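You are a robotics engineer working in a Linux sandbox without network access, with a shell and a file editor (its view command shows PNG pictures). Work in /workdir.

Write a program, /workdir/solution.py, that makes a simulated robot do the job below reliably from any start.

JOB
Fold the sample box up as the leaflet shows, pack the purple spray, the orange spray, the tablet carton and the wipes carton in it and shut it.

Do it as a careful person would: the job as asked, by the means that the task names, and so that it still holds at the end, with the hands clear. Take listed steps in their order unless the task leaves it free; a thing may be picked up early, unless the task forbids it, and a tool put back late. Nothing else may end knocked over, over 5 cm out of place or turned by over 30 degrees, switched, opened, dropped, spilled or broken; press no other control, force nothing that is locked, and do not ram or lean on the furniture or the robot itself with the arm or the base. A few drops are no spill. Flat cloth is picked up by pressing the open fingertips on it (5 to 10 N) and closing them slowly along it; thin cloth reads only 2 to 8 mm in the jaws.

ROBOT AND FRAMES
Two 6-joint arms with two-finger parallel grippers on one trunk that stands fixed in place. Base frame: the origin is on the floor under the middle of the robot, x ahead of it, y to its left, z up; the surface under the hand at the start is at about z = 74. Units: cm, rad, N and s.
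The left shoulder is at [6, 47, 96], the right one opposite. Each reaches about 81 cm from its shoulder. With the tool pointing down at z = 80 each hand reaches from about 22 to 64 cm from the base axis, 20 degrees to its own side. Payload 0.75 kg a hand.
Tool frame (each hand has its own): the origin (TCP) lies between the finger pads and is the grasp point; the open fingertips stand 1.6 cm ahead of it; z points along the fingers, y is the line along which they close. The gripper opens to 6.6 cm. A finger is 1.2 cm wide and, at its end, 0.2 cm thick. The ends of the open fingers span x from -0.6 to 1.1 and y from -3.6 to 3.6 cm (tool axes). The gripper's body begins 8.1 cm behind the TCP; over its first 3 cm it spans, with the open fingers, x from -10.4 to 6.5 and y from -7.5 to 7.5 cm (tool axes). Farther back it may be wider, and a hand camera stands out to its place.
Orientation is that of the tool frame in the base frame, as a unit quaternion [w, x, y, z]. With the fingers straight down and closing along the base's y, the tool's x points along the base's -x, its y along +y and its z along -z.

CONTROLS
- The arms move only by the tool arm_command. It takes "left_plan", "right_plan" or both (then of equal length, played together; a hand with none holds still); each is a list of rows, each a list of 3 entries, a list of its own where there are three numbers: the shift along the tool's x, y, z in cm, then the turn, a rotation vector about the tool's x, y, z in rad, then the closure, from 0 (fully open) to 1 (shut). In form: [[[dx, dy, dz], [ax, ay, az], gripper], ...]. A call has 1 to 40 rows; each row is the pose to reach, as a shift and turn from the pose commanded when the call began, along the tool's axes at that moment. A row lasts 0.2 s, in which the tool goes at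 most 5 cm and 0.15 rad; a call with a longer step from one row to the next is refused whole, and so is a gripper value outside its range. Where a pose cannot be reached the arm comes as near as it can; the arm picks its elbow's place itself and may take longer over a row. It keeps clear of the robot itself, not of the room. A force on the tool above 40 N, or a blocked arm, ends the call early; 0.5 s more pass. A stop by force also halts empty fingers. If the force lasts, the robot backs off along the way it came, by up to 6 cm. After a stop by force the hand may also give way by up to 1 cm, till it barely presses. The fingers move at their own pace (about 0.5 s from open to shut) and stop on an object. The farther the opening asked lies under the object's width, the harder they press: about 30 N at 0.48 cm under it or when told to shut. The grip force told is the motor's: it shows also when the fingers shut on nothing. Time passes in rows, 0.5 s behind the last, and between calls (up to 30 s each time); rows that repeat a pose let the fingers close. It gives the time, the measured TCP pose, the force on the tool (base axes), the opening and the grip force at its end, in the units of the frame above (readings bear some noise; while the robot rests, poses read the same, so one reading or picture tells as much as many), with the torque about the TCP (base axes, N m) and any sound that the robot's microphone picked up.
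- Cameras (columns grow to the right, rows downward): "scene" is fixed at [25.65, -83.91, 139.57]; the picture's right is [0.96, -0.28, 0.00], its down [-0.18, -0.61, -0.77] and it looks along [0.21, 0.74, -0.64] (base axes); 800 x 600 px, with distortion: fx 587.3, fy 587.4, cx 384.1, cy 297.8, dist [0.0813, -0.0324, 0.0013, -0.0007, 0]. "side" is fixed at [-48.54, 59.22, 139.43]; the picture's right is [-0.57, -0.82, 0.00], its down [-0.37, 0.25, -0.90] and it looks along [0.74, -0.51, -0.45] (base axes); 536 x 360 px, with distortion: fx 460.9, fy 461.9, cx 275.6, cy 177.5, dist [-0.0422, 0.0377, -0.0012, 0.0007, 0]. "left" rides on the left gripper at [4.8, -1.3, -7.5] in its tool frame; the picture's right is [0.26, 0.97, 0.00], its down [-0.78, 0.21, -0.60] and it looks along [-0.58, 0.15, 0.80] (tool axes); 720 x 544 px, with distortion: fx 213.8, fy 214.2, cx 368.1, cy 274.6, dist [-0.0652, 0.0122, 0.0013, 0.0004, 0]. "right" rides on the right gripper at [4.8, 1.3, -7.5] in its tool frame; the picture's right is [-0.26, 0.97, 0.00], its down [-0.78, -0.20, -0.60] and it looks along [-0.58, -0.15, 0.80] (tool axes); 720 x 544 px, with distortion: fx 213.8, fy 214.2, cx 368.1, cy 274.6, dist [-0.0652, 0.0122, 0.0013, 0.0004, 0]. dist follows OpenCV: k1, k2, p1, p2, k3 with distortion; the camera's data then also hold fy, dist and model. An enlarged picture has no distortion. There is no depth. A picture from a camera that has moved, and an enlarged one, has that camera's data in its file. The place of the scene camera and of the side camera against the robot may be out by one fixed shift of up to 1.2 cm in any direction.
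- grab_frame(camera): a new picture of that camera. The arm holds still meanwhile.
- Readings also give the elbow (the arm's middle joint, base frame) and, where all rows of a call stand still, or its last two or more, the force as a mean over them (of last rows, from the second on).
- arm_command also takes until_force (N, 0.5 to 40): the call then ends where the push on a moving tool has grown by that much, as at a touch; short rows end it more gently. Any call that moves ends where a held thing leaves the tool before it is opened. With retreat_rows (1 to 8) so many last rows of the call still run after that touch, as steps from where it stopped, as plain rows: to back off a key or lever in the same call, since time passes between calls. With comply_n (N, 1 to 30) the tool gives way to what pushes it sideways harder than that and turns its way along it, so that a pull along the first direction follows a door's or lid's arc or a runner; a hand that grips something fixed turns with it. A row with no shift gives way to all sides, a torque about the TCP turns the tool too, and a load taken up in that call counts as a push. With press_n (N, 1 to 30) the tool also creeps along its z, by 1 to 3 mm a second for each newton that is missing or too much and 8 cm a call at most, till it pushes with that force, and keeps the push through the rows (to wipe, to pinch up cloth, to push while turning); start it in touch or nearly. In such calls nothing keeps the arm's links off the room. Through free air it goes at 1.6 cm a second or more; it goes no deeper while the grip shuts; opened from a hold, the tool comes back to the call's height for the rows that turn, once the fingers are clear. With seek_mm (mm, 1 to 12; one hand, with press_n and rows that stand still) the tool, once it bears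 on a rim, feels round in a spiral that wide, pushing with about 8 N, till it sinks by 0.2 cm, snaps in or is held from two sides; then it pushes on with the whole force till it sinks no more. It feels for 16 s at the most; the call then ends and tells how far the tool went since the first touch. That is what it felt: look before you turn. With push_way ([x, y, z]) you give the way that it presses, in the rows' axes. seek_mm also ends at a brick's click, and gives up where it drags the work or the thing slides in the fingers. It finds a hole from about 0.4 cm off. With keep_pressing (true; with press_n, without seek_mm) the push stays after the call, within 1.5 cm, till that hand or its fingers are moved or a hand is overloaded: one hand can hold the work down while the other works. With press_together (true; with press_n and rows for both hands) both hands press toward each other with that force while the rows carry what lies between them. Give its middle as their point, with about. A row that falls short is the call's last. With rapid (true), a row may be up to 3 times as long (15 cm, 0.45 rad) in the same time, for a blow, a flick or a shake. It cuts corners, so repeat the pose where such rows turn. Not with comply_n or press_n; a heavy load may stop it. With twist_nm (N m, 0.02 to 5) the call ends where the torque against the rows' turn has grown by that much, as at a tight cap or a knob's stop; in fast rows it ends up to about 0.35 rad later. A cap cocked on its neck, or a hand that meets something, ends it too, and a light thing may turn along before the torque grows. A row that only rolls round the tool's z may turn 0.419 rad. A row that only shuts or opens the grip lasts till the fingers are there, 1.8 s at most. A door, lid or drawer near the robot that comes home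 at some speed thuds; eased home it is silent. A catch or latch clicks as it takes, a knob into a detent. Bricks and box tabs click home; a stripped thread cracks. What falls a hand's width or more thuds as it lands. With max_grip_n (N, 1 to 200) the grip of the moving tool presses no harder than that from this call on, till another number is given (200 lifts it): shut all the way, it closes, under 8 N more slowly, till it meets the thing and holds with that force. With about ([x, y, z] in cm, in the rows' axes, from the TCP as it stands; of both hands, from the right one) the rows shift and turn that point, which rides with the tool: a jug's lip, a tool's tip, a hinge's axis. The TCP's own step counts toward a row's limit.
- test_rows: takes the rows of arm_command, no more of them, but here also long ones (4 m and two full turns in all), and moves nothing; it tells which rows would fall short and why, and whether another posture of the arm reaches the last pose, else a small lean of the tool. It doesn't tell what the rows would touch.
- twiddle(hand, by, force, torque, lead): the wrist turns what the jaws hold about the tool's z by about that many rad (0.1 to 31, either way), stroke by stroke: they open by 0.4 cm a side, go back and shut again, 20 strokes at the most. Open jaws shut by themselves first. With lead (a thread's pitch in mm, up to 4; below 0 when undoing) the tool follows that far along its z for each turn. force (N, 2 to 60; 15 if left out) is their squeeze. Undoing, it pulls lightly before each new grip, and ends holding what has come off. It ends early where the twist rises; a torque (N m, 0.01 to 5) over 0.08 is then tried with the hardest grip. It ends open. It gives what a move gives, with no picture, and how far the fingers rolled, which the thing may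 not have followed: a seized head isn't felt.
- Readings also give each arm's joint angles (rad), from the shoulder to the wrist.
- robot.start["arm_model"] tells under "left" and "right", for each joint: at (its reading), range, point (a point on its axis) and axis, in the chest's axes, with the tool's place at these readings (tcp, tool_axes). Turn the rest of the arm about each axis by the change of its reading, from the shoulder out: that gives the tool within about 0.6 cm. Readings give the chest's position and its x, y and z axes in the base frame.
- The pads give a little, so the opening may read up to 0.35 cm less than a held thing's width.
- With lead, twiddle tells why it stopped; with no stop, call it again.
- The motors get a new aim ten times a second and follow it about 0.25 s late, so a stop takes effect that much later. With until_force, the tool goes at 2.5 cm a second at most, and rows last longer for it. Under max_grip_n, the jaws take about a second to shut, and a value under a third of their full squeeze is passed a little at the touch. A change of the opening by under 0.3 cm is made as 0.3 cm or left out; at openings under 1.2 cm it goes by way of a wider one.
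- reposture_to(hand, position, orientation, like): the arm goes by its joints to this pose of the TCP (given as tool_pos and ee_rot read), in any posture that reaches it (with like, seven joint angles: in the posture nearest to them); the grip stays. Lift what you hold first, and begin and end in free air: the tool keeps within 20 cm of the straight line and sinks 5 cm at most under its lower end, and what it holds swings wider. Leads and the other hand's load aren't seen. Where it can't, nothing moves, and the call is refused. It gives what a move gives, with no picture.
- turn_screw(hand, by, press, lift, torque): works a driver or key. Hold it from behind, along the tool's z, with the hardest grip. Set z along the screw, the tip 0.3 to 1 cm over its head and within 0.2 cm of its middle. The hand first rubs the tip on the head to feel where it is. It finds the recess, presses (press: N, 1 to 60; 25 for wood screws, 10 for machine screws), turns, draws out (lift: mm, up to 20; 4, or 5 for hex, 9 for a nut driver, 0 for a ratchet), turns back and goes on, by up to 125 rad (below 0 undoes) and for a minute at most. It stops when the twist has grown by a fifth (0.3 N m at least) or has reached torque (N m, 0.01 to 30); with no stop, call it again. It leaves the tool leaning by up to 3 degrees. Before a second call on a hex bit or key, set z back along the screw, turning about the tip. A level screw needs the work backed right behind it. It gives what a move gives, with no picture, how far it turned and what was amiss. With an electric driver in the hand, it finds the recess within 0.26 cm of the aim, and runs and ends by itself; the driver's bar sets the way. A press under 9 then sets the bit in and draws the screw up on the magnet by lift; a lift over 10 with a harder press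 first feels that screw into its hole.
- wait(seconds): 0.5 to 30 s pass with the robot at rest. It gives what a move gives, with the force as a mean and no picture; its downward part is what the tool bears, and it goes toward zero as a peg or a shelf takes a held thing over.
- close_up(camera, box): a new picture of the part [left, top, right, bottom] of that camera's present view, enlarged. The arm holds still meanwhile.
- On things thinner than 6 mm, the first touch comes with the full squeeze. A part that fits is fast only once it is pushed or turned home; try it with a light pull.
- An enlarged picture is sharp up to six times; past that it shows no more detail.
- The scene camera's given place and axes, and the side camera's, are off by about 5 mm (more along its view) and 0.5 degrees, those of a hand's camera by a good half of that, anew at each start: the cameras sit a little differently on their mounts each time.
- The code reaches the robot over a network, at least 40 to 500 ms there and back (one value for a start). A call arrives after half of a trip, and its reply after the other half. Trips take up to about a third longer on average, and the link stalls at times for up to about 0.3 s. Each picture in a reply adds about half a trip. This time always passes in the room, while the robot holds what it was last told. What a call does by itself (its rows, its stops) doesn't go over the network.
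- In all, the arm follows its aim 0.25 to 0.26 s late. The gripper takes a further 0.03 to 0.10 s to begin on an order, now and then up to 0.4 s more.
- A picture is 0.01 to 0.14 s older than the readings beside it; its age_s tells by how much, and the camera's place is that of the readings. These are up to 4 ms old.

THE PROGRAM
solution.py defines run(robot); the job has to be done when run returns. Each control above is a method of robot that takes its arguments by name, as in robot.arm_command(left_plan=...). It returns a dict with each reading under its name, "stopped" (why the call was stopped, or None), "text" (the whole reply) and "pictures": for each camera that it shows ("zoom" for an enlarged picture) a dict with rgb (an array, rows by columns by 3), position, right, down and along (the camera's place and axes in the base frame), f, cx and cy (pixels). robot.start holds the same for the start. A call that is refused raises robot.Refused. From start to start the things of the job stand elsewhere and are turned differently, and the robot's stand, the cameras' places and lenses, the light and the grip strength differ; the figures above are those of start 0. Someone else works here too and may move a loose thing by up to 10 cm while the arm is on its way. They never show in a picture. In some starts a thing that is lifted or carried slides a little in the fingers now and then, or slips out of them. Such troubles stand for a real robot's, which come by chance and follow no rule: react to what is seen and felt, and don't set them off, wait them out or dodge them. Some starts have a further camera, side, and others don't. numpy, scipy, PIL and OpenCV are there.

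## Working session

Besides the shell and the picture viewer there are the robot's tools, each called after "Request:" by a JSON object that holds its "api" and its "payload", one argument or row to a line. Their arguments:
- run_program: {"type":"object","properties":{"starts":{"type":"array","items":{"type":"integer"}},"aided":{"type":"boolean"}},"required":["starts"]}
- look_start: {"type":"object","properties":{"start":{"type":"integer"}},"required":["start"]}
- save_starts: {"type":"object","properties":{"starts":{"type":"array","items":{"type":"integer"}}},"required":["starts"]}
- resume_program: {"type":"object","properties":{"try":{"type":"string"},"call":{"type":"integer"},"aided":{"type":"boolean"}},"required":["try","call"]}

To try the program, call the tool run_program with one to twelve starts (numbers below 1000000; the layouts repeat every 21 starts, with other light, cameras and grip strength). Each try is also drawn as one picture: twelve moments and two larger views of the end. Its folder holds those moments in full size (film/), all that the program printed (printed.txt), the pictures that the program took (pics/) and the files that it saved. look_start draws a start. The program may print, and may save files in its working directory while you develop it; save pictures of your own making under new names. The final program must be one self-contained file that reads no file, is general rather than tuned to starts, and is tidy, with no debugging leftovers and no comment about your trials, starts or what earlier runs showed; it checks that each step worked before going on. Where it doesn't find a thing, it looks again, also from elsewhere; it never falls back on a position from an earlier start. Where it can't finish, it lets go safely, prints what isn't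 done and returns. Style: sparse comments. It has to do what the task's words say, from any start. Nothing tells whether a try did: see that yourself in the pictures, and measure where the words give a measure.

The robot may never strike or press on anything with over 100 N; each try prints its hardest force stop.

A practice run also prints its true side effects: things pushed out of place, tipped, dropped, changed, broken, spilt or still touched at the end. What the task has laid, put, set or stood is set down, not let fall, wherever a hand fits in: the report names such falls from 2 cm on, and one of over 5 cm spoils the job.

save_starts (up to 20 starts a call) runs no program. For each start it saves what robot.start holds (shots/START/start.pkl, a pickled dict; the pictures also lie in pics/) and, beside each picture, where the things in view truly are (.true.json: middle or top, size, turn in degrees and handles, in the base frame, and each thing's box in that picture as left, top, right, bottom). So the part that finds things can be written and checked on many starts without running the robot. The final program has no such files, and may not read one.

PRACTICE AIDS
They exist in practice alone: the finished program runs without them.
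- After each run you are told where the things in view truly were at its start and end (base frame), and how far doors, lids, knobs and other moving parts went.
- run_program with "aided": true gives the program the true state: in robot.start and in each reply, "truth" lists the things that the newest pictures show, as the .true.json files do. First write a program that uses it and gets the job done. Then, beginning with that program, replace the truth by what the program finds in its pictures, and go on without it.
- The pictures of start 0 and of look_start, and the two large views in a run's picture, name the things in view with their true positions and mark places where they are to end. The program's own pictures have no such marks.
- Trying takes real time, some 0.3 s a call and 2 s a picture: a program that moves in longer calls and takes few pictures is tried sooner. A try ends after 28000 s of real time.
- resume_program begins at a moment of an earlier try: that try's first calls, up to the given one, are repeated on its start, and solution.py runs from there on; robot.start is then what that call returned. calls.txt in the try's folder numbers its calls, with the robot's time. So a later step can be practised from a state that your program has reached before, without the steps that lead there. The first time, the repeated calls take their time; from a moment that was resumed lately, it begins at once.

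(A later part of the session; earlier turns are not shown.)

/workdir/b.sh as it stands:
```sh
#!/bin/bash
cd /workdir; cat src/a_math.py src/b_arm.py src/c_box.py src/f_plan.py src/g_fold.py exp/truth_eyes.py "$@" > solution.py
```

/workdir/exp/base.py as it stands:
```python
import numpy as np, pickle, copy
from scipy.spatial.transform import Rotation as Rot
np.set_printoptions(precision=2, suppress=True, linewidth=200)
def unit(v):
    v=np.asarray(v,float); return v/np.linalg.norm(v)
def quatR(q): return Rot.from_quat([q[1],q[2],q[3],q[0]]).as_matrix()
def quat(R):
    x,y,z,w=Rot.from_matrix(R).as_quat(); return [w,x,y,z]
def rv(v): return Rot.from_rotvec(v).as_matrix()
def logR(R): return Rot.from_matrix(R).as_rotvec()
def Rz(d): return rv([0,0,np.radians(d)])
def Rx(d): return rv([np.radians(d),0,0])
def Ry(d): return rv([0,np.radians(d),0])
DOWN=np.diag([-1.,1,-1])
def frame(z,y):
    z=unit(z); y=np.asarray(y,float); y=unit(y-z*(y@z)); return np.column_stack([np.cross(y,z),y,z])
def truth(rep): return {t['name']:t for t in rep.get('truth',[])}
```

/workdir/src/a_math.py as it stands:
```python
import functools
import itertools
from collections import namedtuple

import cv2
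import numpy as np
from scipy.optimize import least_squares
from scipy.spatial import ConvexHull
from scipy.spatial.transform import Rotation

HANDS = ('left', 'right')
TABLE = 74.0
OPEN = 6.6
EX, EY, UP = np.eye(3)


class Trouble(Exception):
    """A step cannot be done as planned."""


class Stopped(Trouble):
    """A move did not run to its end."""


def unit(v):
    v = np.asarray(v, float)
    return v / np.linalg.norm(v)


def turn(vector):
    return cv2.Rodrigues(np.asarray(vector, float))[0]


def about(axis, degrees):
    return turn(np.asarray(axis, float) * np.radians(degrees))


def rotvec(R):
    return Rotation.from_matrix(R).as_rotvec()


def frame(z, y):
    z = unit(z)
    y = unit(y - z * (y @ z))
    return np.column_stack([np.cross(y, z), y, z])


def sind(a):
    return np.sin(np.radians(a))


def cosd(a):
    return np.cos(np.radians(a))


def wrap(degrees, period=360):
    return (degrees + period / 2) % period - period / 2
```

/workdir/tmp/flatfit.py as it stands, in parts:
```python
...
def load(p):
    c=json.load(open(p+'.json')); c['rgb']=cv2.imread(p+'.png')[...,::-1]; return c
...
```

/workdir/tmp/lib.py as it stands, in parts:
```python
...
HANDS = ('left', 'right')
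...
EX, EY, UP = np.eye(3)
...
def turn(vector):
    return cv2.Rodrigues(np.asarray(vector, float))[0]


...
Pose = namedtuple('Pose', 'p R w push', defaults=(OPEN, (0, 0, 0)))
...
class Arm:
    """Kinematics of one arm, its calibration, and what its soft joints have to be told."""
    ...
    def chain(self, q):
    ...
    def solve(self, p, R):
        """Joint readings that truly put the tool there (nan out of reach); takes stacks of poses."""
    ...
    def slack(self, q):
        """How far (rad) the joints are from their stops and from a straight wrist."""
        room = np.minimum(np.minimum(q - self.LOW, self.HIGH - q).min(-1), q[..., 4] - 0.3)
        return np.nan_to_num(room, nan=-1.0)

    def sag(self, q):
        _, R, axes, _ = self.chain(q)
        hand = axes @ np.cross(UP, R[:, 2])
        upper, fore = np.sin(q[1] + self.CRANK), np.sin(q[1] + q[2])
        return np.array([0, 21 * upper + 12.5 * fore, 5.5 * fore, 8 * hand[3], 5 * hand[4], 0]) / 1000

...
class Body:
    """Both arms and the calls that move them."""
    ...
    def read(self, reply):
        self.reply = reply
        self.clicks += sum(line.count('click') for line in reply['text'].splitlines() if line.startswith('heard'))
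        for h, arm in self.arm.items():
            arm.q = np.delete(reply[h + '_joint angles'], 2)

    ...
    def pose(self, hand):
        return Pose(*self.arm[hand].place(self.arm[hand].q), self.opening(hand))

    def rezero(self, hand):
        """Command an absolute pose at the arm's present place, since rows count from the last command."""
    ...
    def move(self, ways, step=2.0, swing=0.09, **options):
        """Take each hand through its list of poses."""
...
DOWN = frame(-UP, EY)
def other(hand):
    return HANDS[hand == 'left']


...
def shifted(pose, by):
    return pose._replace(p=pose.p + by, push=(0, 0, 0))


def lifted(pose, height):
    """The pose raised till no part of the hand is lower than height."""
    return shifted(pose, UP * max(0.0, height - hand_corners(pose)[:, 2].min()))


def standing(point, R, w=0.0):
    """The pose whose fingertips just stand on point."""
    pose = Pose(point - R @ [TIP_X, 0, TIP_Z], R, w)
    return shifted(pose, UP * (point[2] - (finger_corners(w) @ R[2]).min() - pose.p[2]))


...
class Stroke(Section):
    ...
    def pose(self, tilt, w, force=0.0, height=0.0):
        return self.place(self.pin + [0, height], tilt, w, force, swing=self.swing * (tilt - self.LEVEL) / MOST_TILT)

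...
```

View /workdir/tmp/id.png

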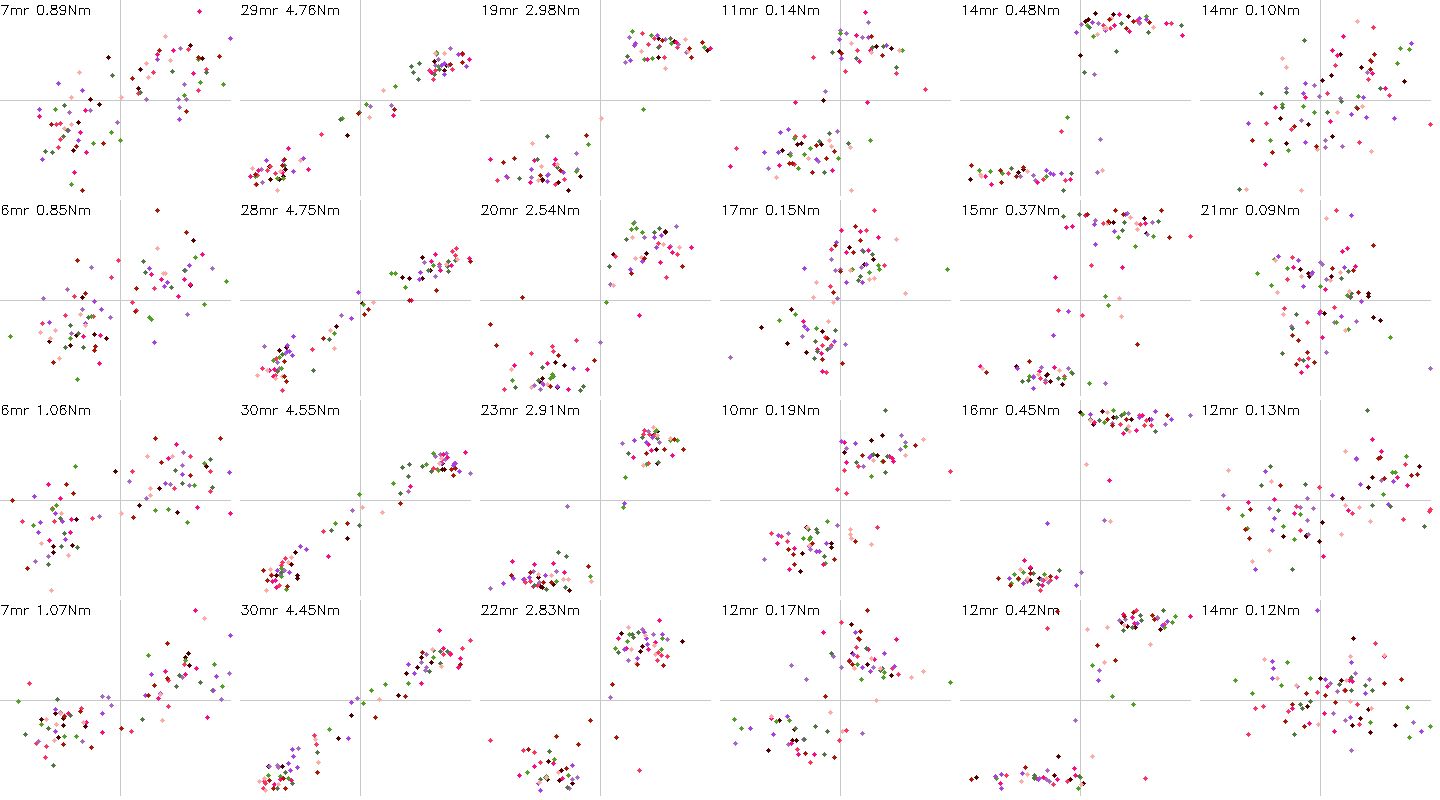

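```bash
cd /workdir && cat > tmp/id4.py <<'EOF'
exec(open('/workdir/tmp/lib.py').read())
import pickle,glob
np.set_printoptions(precision=1,suppress=True,linewidth=200)
log=pickle.load(open(glob.glob(f'runs/065_start9/**/ident.pkl',recursive=True)[0],'rb'))
arm=Arm('right'); last=None
for hh,site,qc,q,F,M in log[9:28]:
    p,R,axes,pts=arm.chain(q); W=np.cross(axes,pts[3]-pts)/100
    t=np.r_[-W[:3]@F,-axes[3:]@M]
    print(site,'move',((qc-last)*1000).round().astype(int) if last is not None else '','d',((qc-q+arm.sag(q))*1000).round().astype(int),'t',t.round(1)); last=qc
print(log[9][3].tolist())
EOF
python3 tmp/id4.py
```

```text
1 move  d [  5 -22   8  -3  -2   7] t [ 0.1 -3.9  1.8  0.1 -0.2  0.1]
1 move [-32  80 -84  51  21 -96] d [-4 18 -6  5  4 -4] t [-0.2  1.6 -2.6  0.   0.4 -0. ]
1 move [-14  32 -15  -6  13  23] d [-4 20 -7 -4  8  6] t [-0.5  1.5 -2.8 -0.1  0.4  0. ]
1 move [ 37 -57  29 -63  34  57] d [  4 -27  11  -3   3   9] t [ 0.5 -4.   1.4 -0.1  0.4  0. ]
1 move [ -46  -22   19   99  -35 -105] d [ -4 -25  13   8  -9  -7] t [-0.4 -3.7  1.7  0.  -0.4 -0. ]
1 move [  68   12   38 -124  -39  156] d [  5 -10   7 -10  -2  14] t [ 0.3 -1.8  2.2 -0.1 -0.4 -0. ]
1 move [ -66   85 -145  100  106 -145] d [ -4  24 -16   2   8   2] t [-0.2  1.6 -2.6  0.1  0.4  0. ]
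1 move [ 53 -78 117 -96 -82 108] d [  2 -24   9  -4  -5   5] t [ 0.3 -3.5  2.  -0.1 -0.4 -0. ]
1 move [  1  41 -46  13  48 -53] d [  1  19 -17   1  12   1] t [ 0.1  1.1 -2.7  0.   0.4  0. ]
2 move [ 359  149 -188 -361  231 1546] d [3 3 5 3 2 1] t [ 0.  -0.4  2.1  0.1 -0.4 -0.1]
2 move [ 21  28  12 -45 -11  22] d [ 4 20 11 -2 -6  3] t [-0.1  2.4  2.  -0.1 -0.4  0. ]
2 move [ -41   35 -101   25   55  -47] d [-2 24 -9  0  2 -2] t [-0.1  1.8 -2.5  0.1  0.4 -0. ]
2 move [21 16  8 -4 -4  5] d [ 4 24  4  0  3  0] t [ 0.   2.7  1.2 -0.  -0.2  0. ]
2 move [   6 -115  109   22  -54  -36] d [  4 -26  13   2  -6  -1] t [ 0.2 -3.7  1.8  0.1 -0.4  0. ]
2 move [ -4  81 -87   2  20  78] d [ 0 20 -4 -1  2  6] t [-0.2  1.8 -1.8  0.   0.1  0. ]
2 move [  2  35 -77  -6  40 -37] d [ 2 21 -4 -7  0  1] t [ 0.   2.1 -2.3 -0.1  0.4 -0. ]
2 move [-19 -86 150  18 -99 -12] d [ -3 -26  15   1  -8  -4] t [-0.1 -4.4  1.6  0.1 -0.4  0. ]
2 move [ 35  32 -85  -6 128   2] d [  4   8 -12  -5   8   3] t [ 0.5 -0.3 -2.6 -0.1  0.4 -0.1]
3 move [ -378    47    42   529   363 -1494] d [-4 20  9  3 -4 -6] t [-0.1  2.4  2.1 -0.1 -0.4 -0. ]
[0.74, 0.447, 1.618, -0.045, 0.969, 0.145]
```

```bash
cd /workdir && cat > tmp/id5.py <<'EOF'
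exec(open('/workdir/tmp/lib.py').read())
import pickle,glob
np.set_printoptions(precision=2,suppress=True,linewidth=200)
E=[]
for s in range(20):
    r=pickle.load(open(f'shots/{s}/start.pkl','rb'))
    for h in HANDS:
        arm=Arm(h); q=np.delete(r[h+'_joint angles'],2)
        R=Rotation.from_quat(np.roll(r[h+'_ee_rot'],-1)).as_matrix()
        E.append(np.r_[(arm.solve(np.array(r[h+'_tool_pos']),R)-q)*1000,(arm.chain(q)[0]-r[h+'_tool_pos'])*10])
print(np.mean(E,0),np.std(E,0)); print(r['left_tool_pos'],r['left_ee_rot'],r['left_joint angles'],r['chest position'])
print({k:v for k,v in r['pictures']['left'].items() if k!='rgb'}); print(r.keys())
EOF
python3 tmp/id5.py
```

```text
[ 0.09 -2.02  1.81 -0.35 -0.56  0.9   0.18  0.15 -0.36] [0.72 1.03 1.9  1.23 1.34 1.08 0.26 0.36 0.38]
[36.67, 28.47, 107.09] [-0.004, 0.0, 1.0, 0.002] [0.543, 0.003, 0.0, 1.531, 0.002, 1.618, 0.541] [0.0, -0.0, 95.99]
{'position': array([ 31.92,  27.13, 114.56]), 'right': array([-0.26,  0.97,  0.01]), 'down': array([0.78, 0.2 , 0.59]), 'along': array([ 0.57,  0.16, -0.81]), 'f': 213.8, 'cx': 368.1, 'cy': 274.6, 'fy': 214.2, 'dist': array([-0.07,  0.01,  0.  ,  0.  ,  0.  ]), 'model': 'radial', 'age_s': 0.028}
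dict_keys(['stopped', 'text', 'time_s', 'left_tool_pos', 'left_ee_rot', 'left_force', 'left_ft_torque', 'left_opening', 'left_finger_force', 'left_joint angles', 'left_elbow', 'right_tool_pos', 'right_ee_rot', 'right_force', 'right_ft_torque', 'right_opening', 'right_finger_force', 'right_joint angles', 'right_elbow', 'chest position', 'chest axes', 'pictures', 'arm_model'])
```

```bash
cd /workdir && cat > exp/m17.py <<'EOF'
import pickle
def run(robot):
    body=Body(robot); log=[]; h='right'
    arm=body.arm[h]; o=other(h); body.move({o:[Pose(np.array([27.,36*body.arm[o].side,100]),DOWN)]},step=2.5)
    sites=[((30,-22),(0,0)),((38,-10),(0,0)),((36,-32),(0,0)),((38,-12),(28,-28)),((38,-12),(-20,20)),((36,-20),(28,28)),((36,-20),(-28,-28))]
    for site,(xy,lean) in enumerate(sites):
        R=turn(np.radians([*lean,0]))@DOWN; P=standing(np.array([*xy,74.3]),R)
        if arm.slack(arm.solve(P.p,P.R))<.05: print('skip',site); continue
        body.rezero(h); body.move({h:[lifted(body.pose(h),80),shifted(P,UP*6),P]},step=2.5,swing=.085)
        for force in (3,6,10,14,18,22,26,30,22,14,6):
            try: body.move({h:[P._replace(push=-UP*force)]*3})
            except Stopped as e: print(site,force,str(e)[:60]); break
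            r=body.reply; p,R=arm.told
            log.append((site,force,arm.solve(p,R),arm.q.copy(),r[h+'_force'],r[h+'_ft_torque']))
        body.rezero(h); body.move({h:[shifted(P,UP*6)]})
    pickle.dump(log,open('ident.pkl','wb'))
EOF
./b.sh exp/m17.py && python3 mock.py 9
```

```text
skip 3
mock ok 170.59999999999985 92
```

Request:
{"api": "run_program", "payload": {
  "starts": [9],
  "aided": true
}}

```text
start 9: the program ran to its end; ended at 132 s after 171 calls; force stops 0; side effects: none; picture: runs/066_start9/film.png
truly, at the start (base frame, cm): sample box middle [38.3, -8.9, 74.1], turned 176.0 degrees; purple spray middle [27.6, 26.2, 76.1], turned -92.0 degrees; sample box inside top [38.3, -9.1, 74.3], turned 176.0 degrees; orange spray middle [27.4, 19.8, 76.1], turned -92.0 degrees; tablet carton middle [50.3, 14.1, 75.1], turned 4.0 degrees; wipes carton middle [51.7, 25.2, 75.0], turned 37.0 degrees; bottle rest middle [27.4, 23.0, 74.6], turned -92.0 degrees; sample box right side middle [26.3, -8.1, 74.1], turned to 0.0 degrees (shut 90.0, open 0.0); sample box right front ear middle [27.0, 2.6, 74.1], turned to -0.0 degrees (shut 90.0, open 0.0); sample box inner wall middle [39.4, 7.0, 74.1], turned to 0.0 degrees (shut 90.0, open 0.0); sample box right back ear middle [25.6, -18.6, 74.1], turned to 0.0 degrees (shut 90.0, open 0.0); sample box front wall middle [39.0, 1.6, 74.1], turned to -0.0 degrees (shut 90.0, open 0.0); sample box wall top middle [39.2, 4.4, 74.1], turned to -0.0 degrees (shut 90.0, open 0.0); sample box back wall middle [37.6, -19.5, 74.1], turned to -0.0 degrees (shut 90.0, open 0.0); sample box left side middle [50.3, -9.7, 74.1], turned to 0.0 degrees (shut 90.0, open 0.0); sample box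 right lid wing middle [25.9, -29.1, 74.1], turned to 0.0 degrees (shut 90.0, open 0.0)
truly, at the end (base frame, cm): sample box middle [38.6, -8.6, 74.2], turned 176.0 degrees; purple spray middle [27.6, 26.2, 76.1], turned -92.0 degrees; sample box inside top [38.6, -8.8, 74.3], turned 176.0 degrees; orange spray middle [27.4, 19.8, 76.1], turned -92.0 degrees; tablet carton middle [50.3, 14.1, 75.1], turned 4.0 degrees; wipes carton middle [51.7, 25.2, 75.0], turned 37.0 degrees; sample box back wall middle [37.9, -19.2, 74.1], turned to -0.0 degrees (shut 90.0, open 0.0); sample box right back ear middle [25.9, -18.3, 74.2], turned to 0.0 degrees (shut 90.0, open 0.0); sample box lid middle [37.2, -29.2, 74.1], turned to 0.0 degrees (shut 90.0, open 0.0); sample box right side middle [26.6, -7.8, 74.2], turned to 0.0 degrees (shut 90.0, open 0.0); sample box right lid wing middle [26.2, -28.8, 74.2], turned to 0.4 degrees (shut 90.0, open 0.0); sample box left back ear middle [49.9, -19.9, 74.2], turned to 0.0 degrees (shut 90.0, open 0.0); sample box left side middle [50.6, -9.4, 74.2], turned to 0.0 degrees (shut 90.0, open 0.0); sample box left lid wing middle [48.2, -30.2, 74.2], turned to 0.0 degrees (shut 90.0, open 0.0); sample box front wall middle [39.3, 1.9, 74.2], turned to 0.0 degrees (shut 90.0, open 0.0); sample box lid flap middle [36.6, -38.8, 74.2], turned to 0.1 degrees (shut 90.0, open 0.0)
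truly, parts that move: sample box right side turns from 90 (shut) to 0 (open) degrees: 0 at the start, 0 to 0 on the way, 0 at the end; sample box right front ear turns from 90 (shut) to 0 (open) degrees: -0 at the start, -0 to -0 on the way, 0 at the end; sample box inner wall turns from 90 (shut) to 0 (open) degrees: 0 at the start, 0 to 0 on the way, -0 at the end; sample box right back ear turns from 90 (shut) to 0 (open) degrees: 0 at the start, 0 to 0 on the way, 0 at the end; sample box front wall turns from 90 (shut) to 0 (open) degrees: -0 at the start, -0 to -0 on the way, 0 at the end; sample box wall top turns from 90 (shut) to 0 (open) degrees: -0 at the start, -0 to -0 on the way, -0 at the end; sample box back wall turns from 90 (shut) to 0 (open) degrees: -0 at the start, -0.1 to -0 on the way, -0 at the end; sample box left side turns from 90 (shut) to 0 (open) degrees: 0 at the start, 0 to 0 on the way, 0 at the end
skip 3
```

```bash
cd /workdir && cat > tmp/id6.py <<'EOF'
exec(open('/workdir/tmp/lib.py').read())
import pickle,glob
np.set_printoptions(precision=1,suppress=True,linewidth=200)
log=pickle.load(open('runs/066_start9/ident.pkl','rb'))
arm=Arm('right'); X=[];Y=[]
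for site,force,qc,q,F,M in log:
    p,R,axes,pts=arm.chain(q); W=np.cross(axes,pts[3]-pts)/100; L=np.cross(axes,p-pts)/100
    d=(qc-q+arm.sag(q))*1000
    if force in(6,14,22,30) and site in (0,1,4,5): print(site,force,'F',np.array(F),'M',np.array(M).round(1),'d',d.round().astype(int),'tW',(-W[:3]@F),'tL',-(L@F+axes@M)[:5],'z %.2f'%p[2])
    X.append(d);Y.append(np.r_[-W[:3]@F,-(L@F+axes@M)])
X,Y=np.array(X),np.array(Y)
for j,k in((1,1),(2,2),(1,4),(2,5),(3,6),(4,7)):
    c=np.polyfit(Y[:,k],X[:,j],1); print(j,k,'K %.0f'%(1000/c[0]),'off %.1f'%c[1],'res %.1f'%np.std(X[:,j]-np.polyval(c,Y[:,k])))
EOF
python3 tmp/id6.py
```

```text
0 6 F [ 2.4  2.3 17.1] M [-0.3  0.4 -0. ] d [-1 27 10 -2 -2  6] tW [0.  6.  3.7] tL [ 0.1  6.1  3.8 -0.1  0.2] z 75.85
0 14 F [-0.5 -1.3 24.5] M [0.  0.1 0. ] d [-1 41 11  0 -2  5] tW [0.2 8.5 3.8] tL [ 0.2  8.2  3.5 -0.  -0.3] z 75.81
0 22 F [ 4.6  5.2 31. ] M [-0.3  0.5  0. ] d [-1 49 13  0  1  5] tW [-0.1 10.8  6.9] tL [-0.1 11.6  7.7 -0.1  0.8] z 75.88
0 30 F [-3.2 -3.1 31.6] M [ 0.4 -0.1 -0. ] d [-1 58 15 -2  1  6] tW [-0.  11.   4.2] tL [-0.  10.4  3.7 -0.1 -0.5] z 75.88
0 22 F [-8.5 -8.1 16.5] M [ 0.4 -0.2 -0.1] d [-1 34  5 -2 -6  5] tW [-0.2  5.7 -0.1] tL [-0.1  3.7 -2.1 -0.2 -2. ] z 75.86
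0 14 F [-5.7 -4.6  4.2] M [-0.2  0.1  0. ] d [-3  8 -1 -2 -8  5] tW [-0.3  1.5 -1.1] tL [-0.3 -0.2 -2.7 -0.  -1.6] z 75.86
0 6 F [-0.3  0.1 -4. ] M [-0.3  0.3 -0. ] d [-1 -9 -3 -2 -2 -1] tW [-0.1 -1.4 -0.7] tL [-0.1 -1.9 -1.2 -0.1 -0.5] z 75.90
1 6 F [-0.4 -1.5 14.1] M [-0.3  0.3  0. ] d [ 3 35  5  0 -7  5] tW [0.3 6.9 3.1] tL [ 0.3  6.2  2.4  0.1 -0.7] z 75.84
1 14 F [-11.5 -13.1  22. ] M [ 0.3 -0.2  0.1] d [ 3 54 11  0 -9  5] tW [-0.  10.8  2.2] tL [-0.1  7.6 -1.   0.  -3.2] z 75.87
1 22 F [-4.8 -5.8 30. ] M [-0.2  0.1  0.1] d [ 3 67 17  0 -8  5] tW [ 0.1 14.7  5.9] tL [-0.  12.9  4.1  0.1 -1.8] z 75.82
1 30 F [-2.2 -5.  33.4] M [-0.   0.2  0. ] d [ 3 73 18  0 -8  6] tW [ 0.8 16.4  7.1] tL [ 0.8 15.1  5.8  0.1 -1.3] z 75.82
1 22 F [-11.8 -15.4  21.3] M [ 0.3 -0.1 -0. ] d [  1  50   5   0 -11   6] tW [ 0.6 10.4  1.7] tL [ 0.6  6.8 -1.9  0.  -3.6] z 75.82
1 14 F [-12.3 -14.9   8.8] M [-0.1  0.1  0. ] d [  1  20   2   0 -12   6] tW [ 0.2  4.3 -1.3] tL [ 0.2  0.3 -5.3  0.1 -4. ] z 75.86
1 6 F [-1.9 -2.  -1.5] M [-0.3  0.2  0. ] d [ 1 -4  1 -1 -2  6] tW [-0.1 -0.7 -0.9] tL [-0.1 -1.6 -1.7  0.  -0.9] z 75.98
4 6 F [19.1 19.6 11.2] M [-0.4  0.3  0. ] d [ 2 33 11 -1 -9 -1] tW [0.3 7.1 6. ] tL [ 0.4 10.4  9.2  0.1  3.3] z 75.93
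4 14 F [ 1.1  0.  20.3] M [-0. -0.  0.] d [  2  54  11   1 -11  -3] tW [ 0.5 11.7  5.8] tL [ 0.4 10.   4.   0.1 -1.8] z 75.91
4 22 F [-2.4 -2.3 22.2] M [ 0.1 -0.2  0. ] d [ -2  60  12   0 -13  -3] tW [-0.1 12.7  5.9] tL [-0.1 10.2  3.4 -0.  -2.5] z 75.91
4 30 F [18.3 20.7 29.1] M [-0.5  0.3  0. ] d [ -2  74  14   0 -15  -3] tW [-0.4 17.5 11. ] tL [-0.3 19.  12.6 -0.1  1.5] z 75.89
4 22 F [-2.1 -1.9 18.7] M [-0.3  0.2 -0. ] d [ -2  43   9   0 -18  -1] tW [-0.1 10.7  5. ] tL [-0.1  8.2  2.4 -0.  -2.6] z 75.86
4 14 F [-9.5 -7.   6.4] M [ 0.2 -0.3 -0. ] d [ -2  17   4  -2 -12  -1] tW [-1.3  3.4  0.6] tL [-1.1  1.1 -1.7 -0.4 -2.3] z 75.88
4 6 F [-8.5 -8.3 -1.5] M [ 0.1  0.  -0. ] d [-2 -7  2  0 -5 -1] tW [-0.3 -1.2 -1.6] tL [-0.3 -3.  -3.5 -0.2 -1.9] z 75.91
5 6 F [ 7.5  0.7 18.7] M [0.1 0.4 0.4] d [  1  36  12 -15 -16   2] tW [1.  8.5 5.2] tL [ 1.3  8.4  5.1 -1.6 -1. ] z 76.15
5 14 F [-0.4 -1.4 26.4] M [0.1 0.2 0.2] d [  1  51  15 -23 -22   2] tW [ 0.5 11.5  4.9] tL [ 0.2 10.   3.4 -1.8 -2.9] z 76.16
5 22 F [-5.8 -2.  33.5] M [ 0.2 -0.2 -0.2] d [  3  65  16 -36 -26   7] tW [-0.2 14.3  5. ] tL [-0.7 12.1  2.8 -2.3 -4. ] z 76.17
5 30 F [-0.7 -2.2 36. ] M [0.2 0.  0. ] d [  3  67  16 -35 -27   4] tW [ 0.8 15.6  6.6] tL [ 0.5 13.8  4.7 -2.5 -3.7] z 76.15
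5 22 F [-5.9 -4.5 26. ] M [ 0.1 -0.2 -0.3] d [ -1  46   4 -30 -23  -5] tW [ 0.8 11.   3.3] tL [ 0.2  8.9  1.3 -1.4 -3.3] z 76.14
5 14 F [-0.7 -1.6 10.7] M [ 0.1  0.2 -0.1] d [ -1  20   1 -16 -13  -3] tW [0.5 4.6 1.8] tL [ 0.4  3.8  1.  -0.7 -1.3] z 76.20
5 6 F [-2.6  0.8  2.4] M [-0.  -0.2 -0.1] d [-1  1 -2 -7 -6 -3] tW [-0.8  1.  -0. ] tL [-0.8  0.7 -0.3 -0.3 -0.5] z 76.20
1 1 K 225 off 2.7 res 3.9
2 2 K 534 off 2.5 res 3.1
1 4 K 231 off 8.0 res 6.5
2 5 K 711 off 5.4 res 3.8
3 6 K 74 off -0.2 res 4.1
4 7 K 307 off -4.2 res 5.5
```

```bash
cd /workdir && cat > tmp/id7.py <<'EOF'
exec(open('/workdir/tmp/lib.py').read())
import pickle,glob
np.set_printoptions(precision=1,suppress=True,linewidth=200)
for s in (9,3):
  log=pickle.load(open(f'runs/065_start{s}/ident.pkl','rb'))
  for h in HANDS:
    arm=Arm(h); L=[l for l in log if l[0]==h]; out=[]
    for j in range(6):
        X=[];Y=[];T=[]
        for a,b in zip(L,L[1:]):
            mv=b[2][j]-a[2][j]
            if a[1]!=b[1] or abs(mv)<2.6*arm.PLAY[j]+.008: continue
            q=b[3]; g=arm.sag(q)[j]*1000; sg=np.sign(mv)
            p,R,axes,pts=arm.chain(q); W=np.cross(axes,pts[3]-pts)/100
            X.append([sg,1,g,sg*abs(g)] if j==1 else [sg,1]); Y.append((b[2]-q)[j]*1000+g); T.append(np.r_[-W[:3]@b[4],-axes[3:]@b[5]][j])
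        X=np.array(X,float)
        if j==1: X[:,2]-=X[:,2].mean(); X[:,3]=X[:,0]*X[:,2]
        c=np.linalg.lstsq(X,Y,rcond=None)[0]; t=np.linalg.lstsq(X[:,:2],T,rcond=None)[0]
        out.append(f'{c}±{np.std(Y-X@c):.1f} t{t[0]:.2f}{t[1]:+.1f}')
    print(s,h,*out)
EOF
python3 tmp/id7.py
```

```text
9 left [2.8 0.1]±1.4 t0.23-0.1 [21.4 -0.1  0.2  0.4]±2.0 t2.59-0.6 [10.2 -0.5]±3.8 t1.82-0.2 [ 3.9 -0.4]±3.6 t0.06+0.0 [5.5 0.2]±4.0 t0.28+0.0 [5.1 0.6]±3.6 t0.00-0.0
9 right [3.4 0.4]±1.5 t0.32-0.0 [24.6 -1.1  0.4  0.8]±2.8 t2.88-1.0 [10.8  1.4]±4.2 t2.09-0.3 [ 3.5 -0.6]±2.6 t0.08-0.0 [ 7.1 -1.3]±3.9 t0.40+0.0 [5.1 1.6]±3.2 t0.02-0.0
3 left [3.8 0.5]±1.6 t0.24+0.0 [22.  -0.9  0.5  0.6]±2.3 t2.95-0.8 [9.7 0. ]±4.6 t1.96-0.3 [ 4.3 -1. ]±3.1 t0.07+0.0 [5.5 0.8]±3.6 t0.36-0.0 [4.6 1.8]±3.6 t-0.01-0.0
3 right [3.9 0. ]±1.1 t0.26+0.0 [23.2  0.6  0.2  0.6]±1.6 t2.72-1.0 [11.9 -0.6]±3.7 t2.22-0.3 [3.6 0.6]±2.2 t0.09-0.0 [7.2 0.4]±3.4 t0.38+0.0 [5.6 1.3]±3.0 t0.02-0.0
```

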